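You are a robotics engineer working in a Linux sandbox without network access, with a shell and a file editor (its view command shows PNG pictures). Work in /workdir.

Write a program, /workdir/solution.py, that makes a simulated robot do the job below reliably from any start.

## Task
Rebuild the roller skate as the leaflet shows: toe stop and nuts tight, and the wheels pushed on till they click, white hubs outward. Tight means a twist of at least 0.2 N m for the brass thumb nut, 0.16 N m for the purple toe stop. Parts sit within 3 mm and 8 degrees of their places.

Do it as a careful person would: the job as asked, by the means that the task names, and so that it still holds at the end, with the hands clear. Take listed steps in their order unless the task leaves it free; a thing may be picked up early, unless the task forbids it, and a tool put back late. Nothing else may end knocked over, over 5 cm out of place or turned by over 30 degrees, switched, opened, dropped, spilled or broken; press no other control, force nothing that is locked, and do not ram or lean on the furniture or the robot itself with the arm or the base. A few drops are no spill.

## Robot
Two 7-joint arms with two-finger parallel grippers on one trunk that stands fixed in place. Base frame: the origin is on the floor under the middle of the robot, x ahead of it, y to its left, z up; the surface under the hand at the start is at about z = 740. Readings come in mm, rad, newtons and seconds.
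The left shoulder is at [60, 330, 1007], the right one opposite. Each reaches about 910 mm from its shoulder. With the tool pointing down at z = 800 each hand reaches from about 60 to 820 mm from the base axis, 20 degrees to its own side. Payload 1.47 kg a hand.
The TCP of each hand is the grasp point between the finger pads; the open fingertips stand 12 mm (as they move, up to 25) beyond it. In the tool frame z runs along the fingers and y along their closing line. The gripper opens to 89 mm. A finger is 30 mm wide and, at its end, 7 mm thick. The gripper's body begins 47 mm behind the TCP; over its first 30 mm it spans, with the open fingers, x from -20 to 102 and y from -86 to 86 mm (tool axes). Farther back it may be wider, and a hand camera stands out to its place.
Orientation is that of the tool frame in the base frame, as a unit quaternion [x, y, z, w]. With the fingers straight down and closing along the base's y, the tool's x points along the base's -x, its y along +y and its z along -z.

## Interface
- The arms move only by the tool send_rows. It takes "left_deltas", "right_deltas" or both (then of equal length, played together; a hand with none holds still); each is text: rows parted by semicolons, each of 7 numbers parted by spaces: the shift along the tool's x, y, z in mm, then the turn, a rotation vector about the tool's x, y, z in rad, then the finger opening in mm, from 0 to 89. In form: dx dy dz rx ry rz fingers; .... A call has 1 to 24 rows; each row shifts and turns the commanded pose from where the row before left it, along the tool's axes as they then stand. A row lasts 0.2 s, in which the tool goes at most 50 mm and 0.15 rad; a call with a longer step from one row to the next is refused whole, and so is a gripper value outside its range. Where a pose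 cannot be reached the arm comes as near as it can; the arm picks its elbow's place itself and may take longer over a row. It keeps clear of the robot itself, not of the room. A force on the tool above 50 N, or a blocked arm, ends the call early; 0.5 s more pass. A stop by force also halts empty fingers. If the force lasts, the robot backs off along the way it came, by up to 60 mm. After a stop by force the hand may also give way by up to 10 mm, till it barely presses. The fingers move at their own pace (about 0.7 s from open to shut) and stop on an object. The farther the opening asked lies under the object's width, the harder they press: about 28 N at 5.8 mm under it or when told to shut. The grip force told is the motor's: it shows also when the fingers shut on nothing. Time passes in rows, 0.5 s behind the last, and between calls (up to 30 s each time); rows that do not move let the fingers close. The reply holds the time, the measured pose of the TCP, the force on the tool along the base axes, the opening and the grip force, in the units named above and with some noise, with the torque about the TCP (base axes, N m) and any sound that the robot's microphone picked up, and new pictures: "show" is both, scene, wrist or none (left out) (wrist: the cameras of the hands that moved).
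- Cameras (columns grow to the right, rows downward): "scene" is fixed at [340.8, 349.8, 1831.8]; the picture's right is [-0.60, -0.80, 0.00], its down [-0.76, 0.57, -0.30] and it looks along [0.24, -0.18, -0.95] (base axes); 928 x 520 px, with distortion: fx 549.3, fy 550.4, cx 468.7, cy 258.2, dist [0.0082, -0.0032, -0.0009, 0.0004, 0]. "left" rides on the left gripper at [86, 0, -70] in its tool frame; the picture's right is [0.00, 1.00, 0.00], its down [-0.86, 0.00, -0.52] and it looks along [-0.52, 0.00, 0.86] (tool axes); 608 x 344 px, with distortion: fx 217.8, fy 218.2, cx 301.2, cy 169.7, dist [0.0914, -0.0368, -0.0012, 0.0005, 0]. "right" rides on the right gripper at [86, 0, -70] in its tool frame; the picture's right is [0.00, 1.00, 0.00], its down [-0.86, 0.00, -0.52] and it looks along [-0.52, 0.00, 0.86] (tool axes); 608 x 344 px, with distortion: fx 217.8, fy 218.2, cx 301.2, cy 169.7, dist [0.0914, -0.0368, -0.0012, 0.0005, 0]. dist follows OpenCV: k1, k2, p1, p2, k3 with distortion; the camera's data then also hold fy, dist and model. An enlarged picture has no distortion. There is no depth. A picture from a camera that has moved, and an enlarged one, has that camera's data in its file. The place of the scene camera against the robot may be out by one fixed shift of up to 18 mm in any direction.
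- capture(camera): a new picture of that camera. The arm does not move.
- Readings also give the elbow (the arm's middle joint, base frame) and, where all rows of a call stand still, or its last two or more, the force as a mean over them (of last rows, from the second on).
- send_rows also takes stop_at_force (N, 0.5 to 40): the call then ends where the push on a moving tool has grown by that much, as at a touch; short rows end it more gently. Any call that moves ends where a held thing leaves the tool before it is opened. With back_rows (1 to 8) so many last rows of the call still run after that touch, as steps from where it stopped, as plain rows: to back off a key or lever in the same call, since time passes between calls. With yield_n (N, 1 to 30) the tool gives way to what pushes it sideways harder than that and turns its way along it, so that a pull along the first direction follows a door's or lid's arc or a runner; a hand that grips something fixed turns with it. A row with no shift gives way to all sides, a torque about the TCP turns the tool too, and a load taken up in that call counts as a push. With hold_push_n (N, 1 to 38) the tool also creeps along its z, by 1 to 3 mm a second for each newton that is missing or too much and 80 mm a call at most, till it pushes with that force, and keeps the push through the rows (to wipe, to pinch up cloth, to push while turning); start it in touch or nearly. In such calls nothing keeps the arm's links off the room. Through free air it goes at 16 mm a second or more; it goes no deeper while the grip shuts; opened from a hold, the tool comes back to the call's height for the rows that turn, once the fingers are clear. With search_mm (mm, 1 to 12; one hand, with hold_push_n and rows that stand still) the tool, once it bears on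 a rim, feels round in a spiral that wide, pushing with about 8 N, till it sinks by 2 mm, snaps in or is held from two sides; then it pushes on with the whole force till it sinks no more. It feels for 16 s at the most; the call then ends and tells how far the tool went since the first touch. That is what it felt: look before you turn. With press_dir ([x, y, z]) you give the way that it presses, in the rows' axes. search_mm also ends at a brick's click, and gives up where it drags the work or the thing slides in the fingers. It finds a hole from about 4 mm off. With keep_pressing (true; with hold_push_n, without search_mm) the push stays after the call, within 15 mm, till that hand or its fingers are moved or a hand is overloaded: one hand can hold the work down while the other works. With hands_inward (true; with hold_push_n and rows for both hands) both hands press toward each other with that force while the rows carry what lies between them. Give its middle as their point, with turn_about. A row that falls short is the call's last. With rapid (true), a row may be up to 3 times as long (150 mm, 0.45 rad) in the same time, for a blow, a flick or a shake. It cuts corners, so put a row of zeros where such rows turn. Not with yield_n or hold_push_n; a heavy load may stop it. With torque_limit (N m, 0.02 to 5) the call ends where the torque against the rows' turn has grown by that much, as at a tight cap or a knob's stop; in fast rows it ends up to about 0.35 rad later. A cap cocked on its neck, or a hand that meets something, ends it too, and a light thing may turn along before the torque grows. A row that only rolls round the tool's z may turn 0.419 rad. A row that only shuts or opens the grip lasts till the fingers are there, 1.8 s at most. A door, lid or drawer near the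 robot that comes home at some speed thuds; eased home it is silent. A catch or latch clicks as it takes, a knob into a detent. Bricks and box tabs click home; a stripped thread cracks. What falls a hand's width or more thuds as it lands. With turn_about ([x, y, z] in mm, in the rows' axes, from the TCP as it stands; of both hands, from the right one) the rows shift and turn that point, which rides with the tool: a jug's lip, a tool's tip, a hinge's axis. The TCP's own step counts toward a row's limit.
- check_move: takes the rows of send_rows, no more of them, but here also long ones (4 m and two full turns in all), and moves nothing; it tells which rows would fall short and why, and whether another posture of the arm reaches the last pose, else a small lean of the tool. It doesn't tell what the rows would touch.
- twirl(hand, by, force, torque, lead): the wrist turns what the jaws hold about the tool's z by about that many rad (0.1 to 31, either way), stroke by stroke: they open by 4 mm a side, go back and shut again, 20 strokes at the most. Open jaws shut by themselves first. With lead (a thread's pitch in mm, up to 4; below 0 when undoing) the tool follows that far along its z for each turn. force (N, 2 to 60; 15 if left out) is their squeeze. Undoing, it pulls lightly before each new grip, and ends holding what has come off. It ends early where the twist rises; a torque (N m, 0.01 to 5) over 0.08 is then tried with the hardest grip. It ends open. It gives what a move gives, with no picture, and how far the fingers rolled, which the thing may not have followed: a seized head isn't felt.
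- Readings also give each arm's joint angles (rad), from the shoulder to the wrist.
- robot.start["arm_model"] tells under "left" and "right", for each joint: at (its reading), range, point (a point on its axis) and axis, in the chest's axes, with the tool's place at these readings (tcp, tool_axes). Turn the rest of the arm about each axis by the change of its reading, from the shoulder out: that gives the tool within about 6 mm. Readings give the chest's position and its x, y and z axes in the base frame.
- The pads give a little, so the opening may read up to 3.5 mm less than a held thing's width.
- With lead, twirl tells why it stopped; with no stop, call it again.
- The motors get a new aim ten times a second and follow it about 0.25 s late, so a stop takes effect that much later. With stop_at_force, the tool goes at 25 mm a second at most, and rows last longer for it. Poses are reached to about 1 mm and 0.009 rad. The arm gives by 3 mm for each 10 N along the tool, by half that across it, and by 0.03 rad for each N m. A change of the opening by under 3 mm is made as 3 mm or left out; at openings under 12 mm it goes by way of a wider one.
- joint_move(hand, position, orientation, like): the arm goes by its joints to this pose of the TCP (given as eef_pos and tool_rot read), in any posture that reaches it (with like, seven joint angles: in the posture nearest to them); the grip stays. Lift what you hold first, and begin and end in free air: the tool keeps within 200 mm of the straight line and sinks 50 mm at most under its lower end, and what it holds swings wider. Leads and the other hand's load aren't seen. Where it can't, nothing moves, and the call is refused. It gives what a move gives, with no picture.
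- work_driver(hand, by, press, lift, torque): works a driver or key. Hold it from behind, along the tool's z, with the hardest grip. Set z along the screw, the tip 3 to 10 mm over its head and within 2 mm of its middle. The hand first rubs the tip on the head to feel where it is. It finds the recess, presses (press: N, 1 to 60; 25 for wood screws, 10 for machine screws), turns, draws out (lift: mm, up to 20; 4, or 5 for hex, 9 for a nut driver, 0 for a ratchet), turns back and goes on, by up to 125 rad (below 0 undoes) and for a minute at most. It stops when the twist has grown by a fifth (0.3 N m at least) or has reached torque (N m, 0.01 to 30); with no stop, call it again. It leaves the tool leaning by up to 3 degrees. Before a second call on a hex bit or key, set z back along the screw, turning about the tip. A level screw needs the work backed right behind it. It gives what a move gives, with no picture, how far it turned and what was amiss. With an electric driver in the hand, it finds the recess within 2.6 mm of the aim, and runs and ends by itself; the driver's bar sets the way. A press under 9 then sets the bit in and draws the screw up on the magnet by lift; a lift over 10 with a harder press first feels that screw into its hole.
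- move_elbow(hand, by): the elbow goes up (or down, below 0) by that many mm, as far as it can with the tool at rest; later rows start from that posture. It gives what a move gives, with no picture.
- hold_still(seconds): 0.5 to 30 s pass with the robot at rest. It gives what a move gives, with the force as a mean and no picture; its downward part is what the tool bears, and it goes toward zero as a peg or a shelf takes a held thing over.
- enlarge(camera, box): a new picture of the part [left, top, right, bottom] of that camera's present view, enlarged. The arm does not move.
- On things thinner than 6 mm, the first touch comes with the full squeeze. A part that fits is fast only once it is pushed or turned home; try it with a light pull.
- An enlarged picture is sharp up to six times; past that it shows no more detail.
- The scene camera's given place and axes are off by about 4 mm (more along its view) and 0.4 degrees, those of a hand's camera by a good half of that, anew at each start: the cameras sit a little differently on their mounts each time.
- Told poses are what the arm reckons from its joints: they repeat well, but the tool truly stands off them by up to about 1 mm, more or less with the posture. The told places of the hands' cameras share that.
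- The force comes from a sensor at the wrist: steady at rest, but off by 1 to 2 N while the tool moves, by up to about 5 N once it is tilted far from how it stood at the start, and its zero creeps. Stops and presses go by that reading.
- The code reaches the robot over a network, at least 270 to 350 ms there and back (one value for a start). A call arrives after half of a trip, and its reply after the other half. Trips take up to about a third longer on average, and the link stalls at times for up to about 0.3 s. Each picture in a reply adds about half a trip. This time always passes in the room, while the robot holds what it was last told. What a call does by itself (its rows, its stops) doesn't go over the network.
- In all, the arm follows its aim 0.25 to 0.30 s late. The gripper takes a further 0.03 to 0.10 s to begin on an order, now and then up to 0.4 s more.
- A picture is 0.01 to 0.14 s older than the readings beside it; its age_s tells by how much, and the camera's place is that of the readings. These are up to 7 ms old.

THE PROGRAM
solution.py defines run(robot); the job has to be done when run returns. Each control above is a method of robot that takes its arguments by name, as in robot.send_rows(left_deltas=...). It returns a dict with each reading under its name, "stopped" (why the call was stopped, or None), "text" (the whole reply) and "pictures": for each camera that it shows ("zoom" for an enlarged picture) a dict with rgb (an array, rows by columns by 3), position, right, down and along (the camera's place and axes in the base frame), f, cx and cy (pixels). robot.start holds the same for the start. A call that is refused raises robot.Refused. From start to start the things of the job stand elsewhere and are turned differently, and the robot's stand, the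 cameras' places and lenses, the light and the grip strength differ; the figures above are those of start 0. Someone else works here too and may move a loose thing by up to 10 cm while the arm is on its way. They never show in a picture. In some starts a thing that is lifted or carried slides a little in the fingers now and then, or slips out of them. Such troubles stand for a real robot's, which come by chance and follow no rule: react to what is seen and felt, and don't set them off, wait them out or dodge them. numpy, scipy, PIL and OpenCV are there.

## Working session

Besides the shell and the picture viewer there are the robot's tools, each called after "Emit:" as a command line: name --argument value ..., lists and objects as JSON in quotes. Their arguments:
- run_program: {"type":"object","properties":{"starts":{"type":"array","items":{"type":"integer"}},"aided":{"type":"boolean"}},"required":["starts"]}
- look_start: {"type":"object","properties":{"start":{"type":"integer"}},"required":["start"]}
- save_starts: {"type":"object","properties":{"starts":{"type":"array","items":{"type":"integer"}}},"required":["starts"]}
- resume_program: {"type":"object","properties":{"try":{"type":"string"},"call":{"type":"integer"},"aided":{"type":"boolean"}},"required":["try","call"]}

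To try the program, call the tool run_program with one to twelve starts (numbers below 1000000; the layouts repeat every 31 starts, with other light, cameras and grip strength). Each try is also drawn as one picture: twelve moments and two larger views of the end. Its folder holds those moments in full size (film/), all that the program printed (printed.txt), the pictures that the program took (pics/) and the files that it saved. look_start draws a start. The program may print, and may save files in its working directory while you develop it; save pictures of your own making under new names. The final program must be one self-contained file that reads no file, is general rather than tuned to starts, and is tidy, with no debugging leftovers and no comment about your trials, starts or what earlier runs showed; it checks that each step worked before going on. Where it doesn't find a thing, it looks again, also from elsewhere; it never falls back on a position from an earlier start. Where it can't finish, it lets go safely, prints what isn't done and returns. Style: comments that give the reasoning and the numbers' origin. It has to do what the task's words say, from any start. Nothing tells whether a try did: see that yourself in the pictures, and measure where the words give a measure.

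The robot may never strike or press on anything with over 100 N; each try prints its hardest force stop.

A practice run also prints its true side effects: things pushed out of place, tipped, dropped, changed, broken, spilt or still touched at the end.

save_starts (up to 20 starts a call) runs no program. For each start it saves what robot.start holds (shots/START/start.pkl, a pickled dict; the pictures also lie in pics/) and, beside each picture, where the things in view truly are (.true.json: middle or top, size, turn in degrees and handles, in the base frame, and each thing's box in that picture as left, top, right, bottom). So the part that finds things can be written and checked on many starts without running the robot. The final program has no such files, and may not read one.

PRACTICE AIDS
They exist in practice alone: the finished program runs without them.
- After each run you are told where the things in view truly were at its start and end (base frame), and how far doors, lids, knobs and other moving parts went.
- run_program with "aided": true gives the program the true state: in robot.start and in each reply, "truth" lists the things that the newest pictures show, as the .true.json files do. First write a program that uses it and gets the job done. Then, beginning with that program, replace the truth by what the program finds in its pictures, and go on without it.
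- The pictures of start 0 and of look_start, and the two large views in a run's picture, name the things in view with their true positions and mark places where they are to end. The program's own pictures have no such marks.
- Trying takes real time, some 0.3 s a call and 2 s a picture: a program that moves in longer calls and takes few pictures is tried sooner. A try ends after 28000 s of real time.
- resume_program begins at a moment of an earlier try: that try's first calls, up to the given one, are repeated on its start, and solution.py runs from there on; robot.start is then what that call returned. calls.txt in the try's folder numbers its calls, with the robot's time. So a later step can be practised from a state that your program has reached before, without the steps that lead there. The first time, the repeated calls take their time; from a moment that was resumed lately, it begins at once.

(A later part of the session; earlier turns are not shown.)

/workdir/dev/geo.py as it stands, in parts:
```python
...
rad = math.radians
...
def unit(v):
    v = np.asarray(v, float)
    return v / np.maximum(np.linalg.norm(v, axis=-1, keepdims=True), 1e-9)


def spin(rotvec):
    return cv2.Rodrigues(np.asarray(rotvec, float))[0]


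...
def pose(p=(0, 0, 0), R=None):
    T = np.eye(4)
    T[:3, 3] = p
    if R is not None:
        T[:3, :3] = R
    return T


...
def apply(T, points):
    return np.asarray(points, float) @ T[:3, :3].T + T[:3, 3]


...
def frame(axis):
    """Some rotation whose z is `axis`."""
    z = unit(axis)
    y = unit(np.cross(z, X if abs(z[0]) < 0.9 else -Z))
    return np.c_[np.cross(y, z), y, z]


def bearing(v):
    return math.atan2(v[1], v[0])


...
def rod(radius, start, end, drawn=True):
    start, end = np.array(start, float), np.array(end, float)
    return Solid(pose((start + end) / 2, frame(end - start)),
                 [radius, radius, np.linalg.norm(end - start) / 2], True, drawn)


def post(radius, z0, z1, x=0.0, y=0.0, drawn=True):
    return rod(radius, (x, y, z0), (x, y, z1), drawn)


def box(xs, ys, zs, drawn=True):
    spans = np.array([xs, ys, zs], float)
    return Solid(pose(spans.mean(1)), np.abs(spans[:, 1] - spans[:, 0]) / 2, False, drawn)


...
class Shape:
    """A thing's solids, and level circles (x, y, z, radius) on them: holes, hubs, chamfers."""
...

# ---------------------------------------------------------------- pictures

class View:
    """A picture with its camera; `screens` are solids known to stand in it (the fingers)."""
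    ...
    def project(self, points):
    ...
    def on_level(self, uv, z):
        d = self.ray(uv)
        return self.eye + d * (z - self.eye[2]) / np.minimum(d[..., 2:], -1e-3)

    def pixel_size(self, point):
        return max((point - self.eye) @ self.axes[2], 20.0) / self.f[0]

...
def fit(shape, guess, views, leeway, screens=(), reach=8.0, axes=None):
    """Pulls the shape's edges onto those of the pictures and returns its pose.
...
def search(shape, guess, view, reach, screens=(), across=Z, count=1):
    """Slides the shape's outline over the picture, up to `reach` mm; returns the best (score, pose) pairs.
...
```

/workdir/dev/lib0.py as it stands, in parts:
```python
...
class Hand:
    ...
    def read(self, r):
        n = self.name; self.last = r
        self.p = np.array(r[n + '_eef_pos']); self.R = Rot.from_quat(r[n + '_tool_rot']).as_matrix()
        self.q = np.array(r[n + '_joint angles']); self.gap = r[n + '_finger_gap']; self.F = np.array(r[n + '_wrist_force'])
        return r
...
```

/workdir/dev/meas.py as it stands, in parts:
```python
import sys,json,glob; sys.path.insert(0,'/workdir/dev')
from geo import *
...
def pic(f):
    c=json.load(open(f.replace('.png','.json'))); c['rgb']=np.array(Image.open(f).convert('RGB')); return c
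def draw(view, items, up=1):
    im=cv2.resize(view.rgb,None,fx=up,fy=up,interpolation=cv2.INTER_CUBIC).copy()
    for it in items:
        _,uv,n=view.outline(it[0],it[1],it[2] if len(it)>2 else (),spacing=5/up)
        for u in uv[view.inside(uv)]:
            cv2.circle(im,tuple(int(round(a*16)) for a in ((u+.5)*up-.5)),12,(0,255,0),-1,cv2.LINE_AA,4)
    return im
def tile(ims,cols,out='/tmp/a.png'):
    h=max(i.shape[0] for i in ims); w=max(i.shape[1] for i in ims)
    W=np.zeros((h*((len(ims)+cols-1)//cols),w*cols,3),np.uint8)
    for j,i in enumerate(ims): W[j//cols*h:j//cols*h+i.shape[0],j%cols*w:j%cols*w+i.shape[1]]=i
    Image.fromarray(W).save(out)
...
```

View /tmp/a.png

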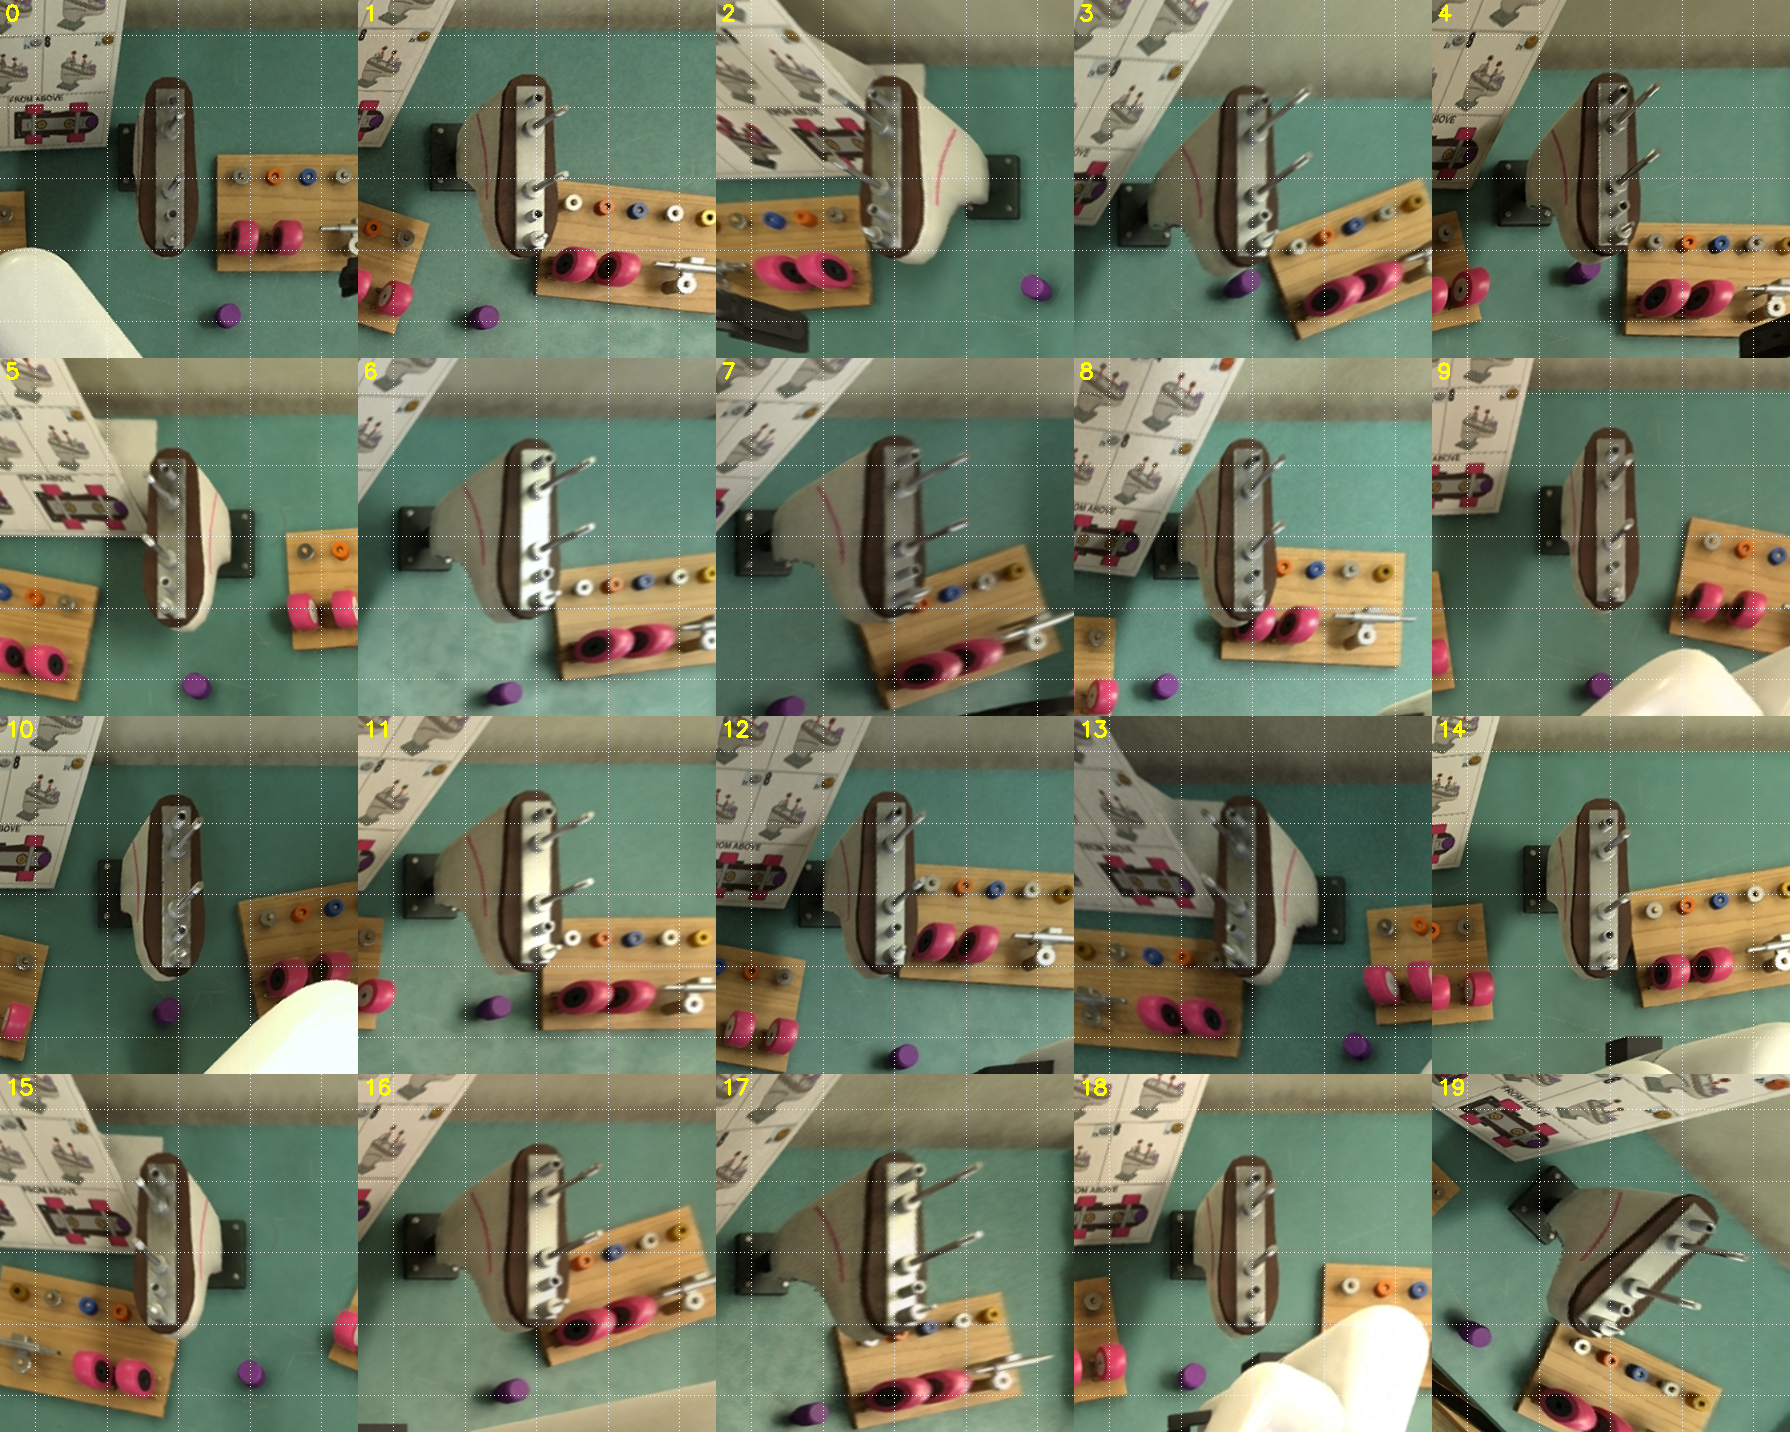

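```bash
cd /workdir/dev; python3 - <<'EOF'
import sys; sys.path.insert(0,'/workdir/dev')
from meas import *
import pickle, collections
rel=collections.defaultdict(list); col=collections.defaultdict(list)
for i in range(20):
    s=pickle.load(open(f'/workdir/shots/{i}/start.pkl','rb')); th={}
    for c in ['scene','left','right']:
        v=View(s['pictures'][c]); hsv=cv2.cvtColor(v.rgb,cv2.COLOR_RGB2HSV_FULL)
        for t in json.load(open(f'/workdir/shots/{i}/pics/000_{c}.true.json'))['things']:
            th[(t['name'],tuple(t['centre']))]=t
            if 'box' in t and c=='scene':
                l,tp,r,b=t['box']; m=hsv[max(tp+(b-tp)//4,0):b-(b-tp)//4,max(l+(r-l)//4,0):r-(r-l)//4].reshape(-1,3).astype(float)
                if len(m)>8:
                    m=m[m[:,1]*m[:,2]>=np.median(m[:,1]*m[:,2])]; col[t['name']].append(np.median(m,0)*[360/256,1/255,1/255])
    T=list(th.values())
    for b in [t for t in T if t['name']=='blue cushion']:
        nut=min([t for t in T if 'nut' in t['name']],key=lambda t:np.linalg.norm(np.subtract(t['centre'],b['centre'])))
        o=np.array(b['centre'][:2]); y=unit(np.array(nut['centre'][:2])-o); x=np.array([y[1],-y[0]]); 
        near=[t for t in T if np.linalg.norm(np.array(t['centre'][:2])-o)<170]
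        if np.mean([(t['centre'][:2]-o)@x for t in near])>0: x=-x
        for t in near:
            d=t['centre'][:2]-o; rel[t['name'],int(np.sign(round(d@y/80)))].append((d@x,d@y))
for k,v in rel.items(): print(k,len(v),np.mean(v,0),np.std(v,0))
for k,v in col.items(): print(k,np.percentile(v,[0,5,50,95,100],axis=0).T.round(2).tolist())
EOF
python3 - <<'EOF'
import sys; sys.path.insert(0,'/workdir/dev')
from meas import *
import pickle
L=[]
for i in (1,3,5,7,8,10,13,15,17):
    s=pickle.load(open(f'/workdir/shots/{i}/start.pkl','rb')); L+=[s['pictures']['left' if i%4!=3 else 'right']['rgb']]
tile(L,3)
EOF
```

```text
('steel washer', -1) 40 [  -0.16 -110.05] [0.68 0.41]
('orange cushion', -1) 40 [ -0.13 -55.06] [0.51 0.32]
('blue cushion', 0) 40 [0. 0.] [0. 0.]
('steel washer', 1) 40 [ 0.   54.87] [0.34 0.36]
('skate truck', 1) 40 [-103.87   68.13] [0.33 0.53]
('pink wheel', -1) 80 [-105.17  -78.98] [ 0.63 33.96]
('brass thumb nut', 1) 40 [ -0.   112.97] [0.   0.39]
steel washer [[33.75, 35.16, 39.38, 49.75, 55.55], [0.09, 0.22, 0.46, 0.56, 0.6], [0.23, 0.28, 0.44, 0.8, 0.88]]
orange cushion [[22.5, 22.5, 24.26, 26.72, 26.72], [0.53, 0.58, 0.85, 0.91, 0.91], [0.44, 0.49, 0.72, 0.9, 0.98]]
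blue cushion [[215.16, 215.16, 217.97, 220.85, 223.59], [0.18, 0.23, 0.58, 0.67, 0.7], [0.25, 0.32, 0.45, 0.57, 0.61]]
skate truck [[36.56, 37.23, 42.19, 49.39, 56.25], [0.19, 0.23, 0.33, 0.43, 0.51], [0.31, 0.36, 0.52, 0.79, 0.8]]
pink wheel [[344.53, 344.53, 347.34, 352.97, 352.97], [0.63, 0.64, 0.68, 0.71, 0.71], [0.3, 0.41, 0.7, 0.89, 0.89]]
brass thumb nut [[36.56, 36.56, 39.38, 46.48, 54.84], [0.47, 0.66, 0.85, 0.91, 0.93], [0.23, 0.32, 0.43, 0.93, 1.0]]
```

View /tmp/a.png

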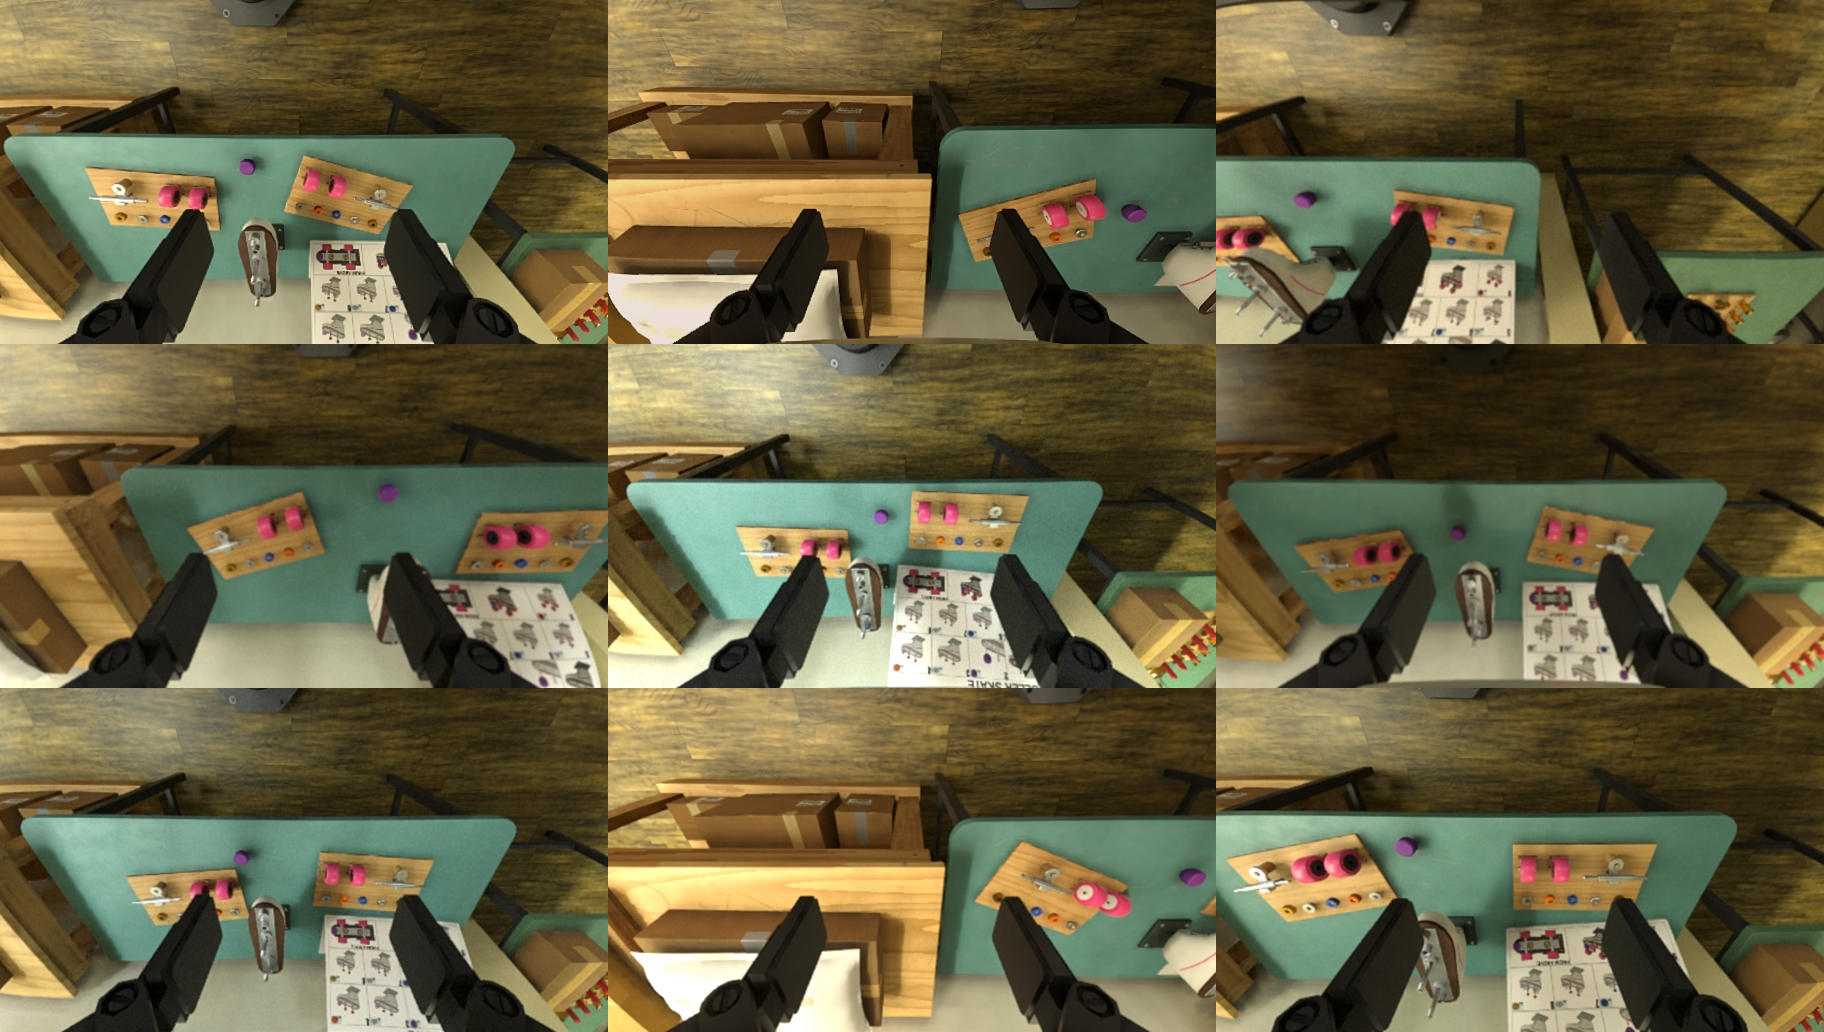

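```bash
cd /workdir/dev; cat > models.py <<'EOF'


# ---------------------------------------------------------------- the kit
# Sizes are those of the kit's parts, measured with the hand cameras.

TABLE_Z = 740.0     # the task's height of the top; every grip and fit measures its own heights
PLATE_HEIGHT = 160.0
BOARD_THICKNESS = 10.0

# Skate frame: the middle of the plate's top between the kingpins, x toward the heel, z up.
KINGPIN_X = {'front': -42.0, 'rear': 42.0}
SEAT_TOP, KINGPIN_TOP = 8.0, 58.0
STUD_X, BOSS_TOP, STUD_TOP = -111.0, 14.0, 26.0


def skate_shape():
    solids = [box((-121, 103), (-19.6, 19.6), (-3, 0)),
              post(10.7, 0, BOSS_TOP - 0.4, STUD_X), post(4, BOSS_TOP, STUD_TOP - 1.3, STUD_X),
              post(3, BOSS_TOP, STUD_TOP, STUD_X, drawn=False),
              # sole, boot and stand matter only as things to keep clear of
              box((-130, 122), (-46, 46), (-75, -4), False), box((-30, 122), (-46, 46), (-160, -75), False)]
    circles = [(STUD_X, 0, STUD_TOP, 3.0)]
    for x in KINGPIN_X.values():
        cup = x + math.copysign(36, x)
        solids += [post(12.2, 0, SEAT_TOP - 0.5, x), post(4.55, SEAT_TOP, 46, x),
                   post(4.87, 46, KINGPIN_TOP - 1.3, x), post(4, 46, KINGPIN_TOP, x, drawn=False),
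                   post(8, 0, 13.8, cup)]
        circles += [(x, 0, KINGPIN_TOP, 4.0), (cup, 0, 13.8, 5.7)]
    return Shape(solids, circles)


SKATE = skate_shape()


class Kind:
    """One sort of part. `width` is what the fingers span; `face` is a radius on which its colour shows."""

    def __init__(self, name, shape, width, height, colour, face):
        self.name, self.shape, self.width, self.height = name, shape, width, height
        self.colour, self.face = colour, face


def ring(name, radius, hole, height, colour):
    shape = Shape([post(radius, -height / 2, height / 2)], [(0, 0, s * height / 2, hole) for s in (-1, 1)])
    return Kind(name, shape, 2 * radius, height, colour, (radius + hole) / 2)


# Round parts have their origin in the middle and z along the hole: up on the skate, or outward for a wheel.
WASHER = ring('steel washer', 13.3, 5.2, 5.0, 'steel')
ORANGE = ring('orange cushion', 12.2, 5.25, 12.0, 'orange')
BLUE = ring('blue cushion', 12.25, 5.25, 11.0, 'blue')
NUT = ring('brass thumb nut', 13.0, 5.0, 11.0, 'brass')
TOE_STOP = Kind('toe stop', Shape([post(19, -15, 11.7), post(16, 0, 15, drawn=False)], [(0, 0, 14.8, 16)]),
                38.0, 30.0, 'purple', 12.0)
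WHEEL = Kind('wheel', Shape([post(26.9, -13, 13), post(25.3, -14.9, 14.9, drawn=False)],
                            [(0, 0, z, r) for z in (-14.9, 14.9) for r in (25.3, 16.7)] + [(0, 0, -14.9, 5.7)]),
             54.0, 30.0, 'pink', 21.0)

# Truck frame: the middle of its ring, x toward the pivot, y along the axle.
AXLE_X, AXLE_Z, TUBE_END, AXLE_END = 24.0, 12.0, 36.0, 64.0
TRUCK = Kind('truck', Shape([post(14.65, -3, 3),
                             rod(6.85, (AXLE_X, -TUBE_END, AXLE_Z), (AXLE_X, TUBE_END, AXLE_Z)),
                             rod(3.9, (AXLE_X, -AXLE_END, AXLE_Z), (AXLE_X, AXLE_END, AXLE_Z)),
                             box((22, 41), (-11, 11), (-2, 14), False), box((13, 24), (-8, 8), (-3, 4), False),
                             post(4, -28, 0, 36, drawn=False)], [(0, 0, s, 5.5) for s in (-3, 3)]),
             14.0, 6.0, 'steel', 10.0)


def board_layout(side):
    """The parts on a board and the board itself, from its top under the blue cushion, x away from the wheels.

    side: +1 where the nut lies toward +y, -1 for the mirror image. Washers and the truck stand on raised pegs.
    """
    parts = [(kind, pose((0, side * y, z))) for kind, y, z in
             ((WASHER, -110, 10.5), (ORANGE, -55, 6), (BLUE, 0, 5.5), (WASHER, 55, 10.5), (NUT, 113, 5.5))]
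    parts.append((TRUCK, pose((-117, side * 68, 28))))
    parts += [(WHEEL, pose((-105, side * y, 30), frame(side * Y))) for y in (-113, -45)]
    solids = [box((-148, 38.5), (side * -143, side * 153), (-BOARD_THICKNESS, 0)),
              post(10, 0, 25, -117, side * 68, drawn=False)]
    return parts, Shape(solids)


# ---------------------------------------------------------------- the hand
# Tool frame. The figures are the task's, with the outline filled in from pictures of the hand.

CAMERA_AT = np.array([86.0, 0.0, -70.0])
OPEN = 89.0


def fingertip(gap):
    """How far the fingertips stand beyond the TCP: they swing on 55 mm links, from 12 mm (open) to 25."""
    return math.sqrt(55 ** 2 - (gap / 2 - 9) ** 2) - 30


def finger_solids(gap, pad=0.0):
    g, tip = gap / 2, fingertip(gap)
    return [box((-half - pad, half + pad), (s * (g + y0 - pad), s * (g + y1 + pad)), (tip + z0, tip + z1 + pad))
            for s in (-1, 1) for half, y0, y1, z0, z1 in
            ((15, 0, 7.5, -38, 0), (15, 5, 14, -42, -12), (12, 2, 25, -57, -36), (10, 10, 42, -100, -50))]


HAND_BODY = [box((-20, 20), (-45, 45), (-77, -47)), box((-32, 32), (-50, 50), (-135, -77)),
             post(44, -290, -135), box((-62, -30), (-18, 18), (-118, -72)),
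             box((72, 103), (-15, 15), (-97, -58)), rod(7, (30, 0, -120), (86, 0, -80))]


def pads_shape(gap):
    """The fingertips as the hand's own camera sees them: a rubber pad on a plate."""
    g, tip = gap / 2, fingertip(gap)
    return Shape([box((-15, 15), (s * (g + y0), s * (g + y1)), (tip - 70, tip + z1))
                  for s in (-1, 1) for y0, y1, z1 in ((0, 2, -0.6), (2.2, 7.6, -0.15))])


def skin(solids, step):
    """Points spread over the surfaces of solids, their edges included."""
    points = []
    for s in solids:
        axes = [np.linspace(-h, h, max(2, math.ceil(2 * h / step) + 1)) for h in s.half]
        grid = np.stack(np.meshgrid(*axes), -1).reshape(-1, 3)
        grid = grid[(np.abs(grid) > s.half - 1e-6).any(1)]
        if s.is_round:  # squeeze the square section into a round one
            grid[:, :2] = unit(grid[:, :2]) * np.abs(grid[:, :2]).max(1, keepdims=True)
        points.append(apply(s.T, grid))
    return np.concatenate(points)


# ---------------------------------------------------------------- finding things

# Hue from and to (degrees), saturation from and to, brightness from and to.
COLOURS = {'pink': (325, 363, 0.45, 1, 0.15, 1), 'purple': (268, 322, 0.3, 1, 0.1, 1),
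           'blue': (195, 250, 0.3, 1, 0.1, 1), 'orange': (12, 30, 0.7, 1, 0.25, 1),
           'brass': (31, 62, 0.72, 1, 0.1, 1), 'steel': (0, 360, 0, 0.52, 0.15, 1),
           'wood': (26, 46, 0.4, 0.85, 0.2, 1), 'table': (110, 190, 0.12, 1, 0.1, 1),
           'sole': (-15, 29, 0.22, 0.7, 0.08, 0.5)}


def has_colour(rgb, name):
    hsv = cv2.cvtColor(np.atleast_2d(rgb).reshape(1, -1, 3).astype(np.float32) / 255, cv2.COLOR_RGB2HSV)
    h, s, v = hsv[0].T
    h0, h1, s0, s1, v0, v1 = COLOURS[name]
    return (((h - h0) % 360 <= h1 - h0) & (s >= s0) & (s <= s1) & (v >= v0) & (v <= v1)).reshape(np.shape(rgb)[:-1])


def colours_at(view, points):
    """The picture's colours where these points are; black outside it."""
    uv = view.project(points).astype(np.float32)
    flat = uv.reshape(-1, uv.shape[-2], 2) if uv.ndim > 2 else uv[None]
    return cv2.remap(view.rgb, flat[..., 0], flat[..., 1], cv2.INTER_LINEAR).reshape(uv.shape[:-1] + (3,))


def blobs(view, colour, z, least, most):
    """Patches of a colour whose area at the height z lies between the two (mm²): their middles at that height."""
    mask = cv2.morphologyEx(has_colour(view.rgb, colour).astype(np.uint8), cv2.MORPH_CLOSE, np.ones((3, 3)))
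    _, _, stats, middles = cv2.connectedComponentsWithStats(mask)
    found = [(stat[cv2.CC_STAT_AREA], view.on_level(uv, z)) for stat, uv in zip(stats[1:], middles[1:]) if stat[4] > 4]
    found = [(area * view.pixel_size(p) ** 2, p) for area, p in found if np.hypot(*p[:2]) < 1150]
    return [p for area, p in sorted(found, key=lambda f: -f[0]) if least < area < most]


def spot_skate(view):
    """The best match for a steel strip on a brown sole, as (score, pose); toe and heel may be swapped."""
    cell, z = 3.0, TABLE_Z + PLATE_HEIGHT
    xs, ys = np.arange(-50, 1100, cell), np.arange(-1050, 1050, cell)
    level = colours_at(view, np.stack(np.broadcast_arrays(xs[:, None], ys, z), -1))
    sole = has_colour(level, 'sole').astype(np.float32)
    steel = has_colour(level, 'steel').astype(np.float32)
    u = np.arange(-44, 45) * cell
    best = (0.0, None)
    for yaw in np.radians(np.arange(0, 180, 5)):
        along = np.abs(u[:, None] * math.cos(yaw) + u * math.sin(yaw))
        across = u * math.cos(yaw) - u[:, None] * math.sin(yaw)

        def share(image, mask):
            return cv2.filter2D(image, -1, (mask / mask.sum()).astype(np.float32))
        flanks = [share(sole, (along < 90) & (np.abs(across - s * 28) < 6)) for s in (-1, 1)]
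        strip = (along < 108) & (np.abs(across) < 15)
        ends = share(sole, (np.abs(along - 118) < 7) & (np.abs(across) < 22))
        score = np.sqrt(np.maximum(flanks[0] * flanks[1], 0)) * share(steel * (1 - sole), strip) * (0.7 + 0.3 * ends)
        _, top, _, (j, i) = cv2.minMaxLoc(score)
        if top > best[0]:
            best = (top, pose((xs[i], ys[j], z), spin(yaw * Z)))
    return best


def spot_boards(view):
    """Boards in a picture as (score, pose, side): from each blue patch, the turn that puts the rest in place."""
    z = TABLE_Z + BOARD_THICKNESS
    yaws = np.radians(np.arange(0, 360, 2))
    turns = Rotation.from_rotvec(yaws[:, None] * Z).as_matrix()
    patch = np.array([(x, y, 0) for x in (-8, 0, 8) for y in (-8, 0, 8)])
    signs = [('pink', 0.25, patch + (-105, -113, 35)), ('pink', 0.25, patch + (-105, -45, 35)),
             ('orange', 0.25, patch + (0, -55, 12)),
             ('wood', 0.25, np.array([(x, y, 0) for x in (-45, 28) for y in (-125, -60, 20, 85, 140)]))]
    found = []
    for blue in blobs(view, 'blue', z + BLUE.height, 150, 900)[:8]:
        origin = np.r_[blue[:2], z]
        for side in (-1, 1):
            score = sum(weight * has_colour(colours_at(view, origin + (points * (1, side, 1)) @ turns.transpose(0, 2, 1)),
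                                            colour).mean(1) for colour, weight, points in signs)
            score = sum(np.roll(score, k) for k in range(-2, 3)) / 5
            found.append((float(score.max()), pose(origin, turns[score.argmax()]), side))
    return sorted((f for f in found if f[0] > 0.55), key=lambda f: -f[0])
EOF
cat > t1.py <<'EOF'
exec(open('/workdir/dev/meas.py').read()); exec(open('/workdir/dev/models.py').read())
import pickle,time
for i in range(20):
    s=pickle.load(open(f'/workdir/shots/{i}/start.pkl','rb')); out=[]; t0=time.time()
    for c in ('scene','left','right'):
        v=View(s['pictures'][c]); sc,T=spot_skate(v)
        out.append(f"{c[0]}: {sc:.2f} "+(f"{T[0,3]:.0f},{T[1,3]:.0f},{math.degrees(bearing(T[:3,0])):.0f}" if T is not None else '')+' B'+' '.join(f"[{a:.2f} {T[0,3]:.0f},{T[1,3]:.0f},{math.degrees(bearing(T[:3,0])):.0f},{sd}]" for a,T,sd in spot_boards(v))+' P'+' '.join(f'{p[0]:.0f},{p[1]:.0f}' for p in blobs(v,'purple',760,600,2500)))
    print(i,' | '.join(out))
print(time.time()-t0)
v=View(pic('/workdir/runs/003_start0/pics/007_zoom.png')); S0=pose((717.6,109.4,900.3))
sc,T=search(SKATE,S0,v,25)[0]; T=fit(SKATE,T,[v],[9,9,9,1e-4,1e-4,1e-4]); off=S0[:3,3]-T[:3,3]; print(sc,off)
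ims=[]
for k,roll,g in (('043',90,89),('046',0,89),('048',0,26)):
    v=View(pic(f'/workdir/runs/006_start0/pics/{k}_zoom.png'),off); c,s=math.cos(rad(-50)),math.sin(rad(-50))
    R=np.array([[c,s,0],[s,-c,0],[0,0,-1]])@spin([0,rad(85),0])@spin([0,0,rad(roll)])
    ims.append(draw(v,[(Shape(HAND_BODY+finger_solids(g)),pose((600,250,1100),R))]))
v=View(pic('/workdir/runs/003_start0/pics/007_zoom.png'),off); sk=skate_shape()
for q in sk.solids: q.drawn=True
ims.append(draw(v,[(sk,S0)]))
tile(ims,2)
EOF
python3 t1.py
```

```text
0 s: 0.50 715,114,0 B[0.92 757,-145,2,-1] [0.71 693,455,2,1] P534,-17 | l: 0.16 676,315,95 B[0.94 677,444,0,1] [0.80 738,-146,4,-1] P521,-22 | r: 0.25 625,111,0 B[0.95 747,-150,0,-1] [0.90 680,446,-2,1] P525,-20
1 s: 0.45 715,111,0 B[0.92 690,315,-14,1] P527,79 | l: 0.46 703,108,0 B[0.95 678,303,-20,1] [0.63 692,-178,-2,-1] P521,70 | r: 0.09 667,243,55 B[0.91 679,303,-22,1] [0.85 692,-176,-8,-1] P523,75
2 s: 0.35 715,111,0 B[0.93 777,-250,6,-1] [0.89 728,468,-2,1] P612,21 | l: 0.52 709,114,0 B[0.93 715,472,2,1] [0.88 766,-236,16,-1] P605,24 | r: 0.11 706,279,40 B[0.86 716,460,0,1] P603,19
3 s: 0.16 748,162,10 B[0.91 698,450,4,1] [0.76 751,-243,28,-1] P650,-53 | l: 0.34 700,114,0 B[0.88 696,452,0,1] [0.84 752,-237,24,-1] P | r: 0.04 790,-24,100 B P652,-60
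4 s: 0.39 718,99,0 B[0.87 702,-219,2,-1] [0.86 693,353,20,1] P655,9 | l: 0.20 712,111,0 B[0.89 679,358,14,1] [0.88 687,-203,2,-1] [0.55 679,358,180,-1] P646,20 | r: 0.03 502,-246,5 B[0.80 684,-214,-10,-1] P645,15
5 s: 0.60 697,111,0 B[0.93 760,-136,0,-1] [0.91 691,462,-14,1] P540,150 | l: 0.14 616,129,165 B P551,149 | r: 0.10 727,27,50 B[0.82 757,-146,-4,-1] P
6 s: 0.11 520,18,140 B[0.89 733,427,2,1] P518,-15 | l: 0.10 706,111,0 B[0.90 725,428,-4,1] [0.82 707,-256,10,-1] P517,-18 | r: 0.05 745,21,60 B[0.85 699,-255,2,-1] P514,-19
7 s: 0.30 754,156,5 B[0.90 712,462,8,1] [0.67 697,-194,26,-1] P506,77 | l: 0.23 718,108,0 B[0.88 704,463,0,1] [0.85 690,-184,24,-1] P503,88 | r: 0.15 676,258,40 B[0.85 701,458,-2,1] P502,89
8 s: 0.32 706,108,0 B[0.90 630,368,0,1] [0.83 739,-107,2,-1] P544,143 | l: 0.15 643,306,85 B[0.90 629,365,-4,1] P548,146 | r: 0.16 661,243,40 B[0.92 630,361,-6,1] [0.89 735,-109,-4,-1] P546,145
9 s: 0.65 724,102,0 B[0.96 658,454,10,1] [0.92 739,-228,-8,-1] P531,59 | l: 0.58 709,114,0 B[0.95 642,459,6,1] P518,68 | r: 0.04 775,12,80 B[0.77 721,-223,-20,-1] P
10 s: 0.44 712,105,0 B[0.96 694,384,-12,1] [0.87 758,-225,14,-1] P591,45 | l: 0.17 703,111,0 B[0.92 685,381,-16,1] P589,49 | r: 0.15 721,24,0 B[0.82 741,-233,4,-1] P581,35
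11 s: 0.18 778,162,10 B[0.91 709,339,0,1] P584,9 | l: 0.40 709,111,0 B[0.93 698,341,-6,1] [0.86 691,-221,4,-1] P576,14 | r: 0.03 535,-315,25 B[0.83 692,-230,-8,-1] P
12 s: 0.24 700,108,5 B[0.92 667,296,-8,1] [0.89 794,-164,0,-1] P517,-13 | l: 0.17 649,198,100 B P509,-17 | r: 0.15 682,243,40 B[0.94 659,283,-14,1] [0.86 785,-171,-4,-1] P514,-18
13 s: 0.31 712,114,0 B[0.92 759,-118,2,-1] [0.88 704,374,-8,1] P558,40 | l: 0.20 706,111,0 B[0.93 696,372,-6,1] P551,35 | r: 0.05 733,21,55 B[0.78 752,-131,-4,-1] P554,30
14 s: 0.47 706,111,0 B[0.94 691,367,8,1] [0.87 746,-152,12,-1] P | l: 0.36 709,108,0 B[0.89 689,362,6,1] [0.80 742,-155,14,-1] P644,28 | r: 0.02 757,48,10 B[0.77 746,-156,2,-1] P644,38
15 s: 0.59 712,123,0 B[0.93 700,324,-16,1] [0.92 700,-250,-28,-1] P590,62 | l: 0.61 706,108,0 B[0.95 692,309,-14,1] [0.82 691,-258,-22,-1] P586,46 | r: 0.05 775,12,80 B[0.79 691,-264,-32,-1] P585,51
16 s: 0.27 721,93,0 B[0.90 741,414,2,1] P550,-25 | l: 0.14 583,138,160 B P531,-7 | r: 0.12 682,282,45 B[0.88 715,412,-8,1] P534,-11
17 s: 0.13 727,453,120 B[0.86 665,399,6,1] P514,29 | l: 0.18 709,105,0 B[0.91 658,401,-2,1] [0.84 663,-172,16,-1] [0.62 658,401,176,-1] P512,36 | r: 0.16 664,276,100 B[0.97 665,-173,12,-1] [0.93 662,395,-4,1] [0.59 662,395,174,-1] P515,37
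18 s: 0.56 709,105,0 B[0.95 673,387,12,1] P574,121 | l: 0.15 664,219,95 B[0.90 673,391,10,1] [0.78 707,-229,2,-1] P574,127 | r: 0.12 661,234,40 B[0.86 666,379,6,1] [0.86 703,-231,0,-1] P571,123
19 s: 0.19 643,-435,140 B[0.86 740,-206,-40,1] P414,-356 | l: 0.51 580,-426,135 B[0.91 738,-195,-48,1] P420,-341 | r: 0.53 580,-423,135 B[0.94 348,-612,-26,-1] [0.85 736,-195,-50,1] P418,-334
3.7627639770507812
0.624172568321228 [-5.93 -3.43 -0.61]
```

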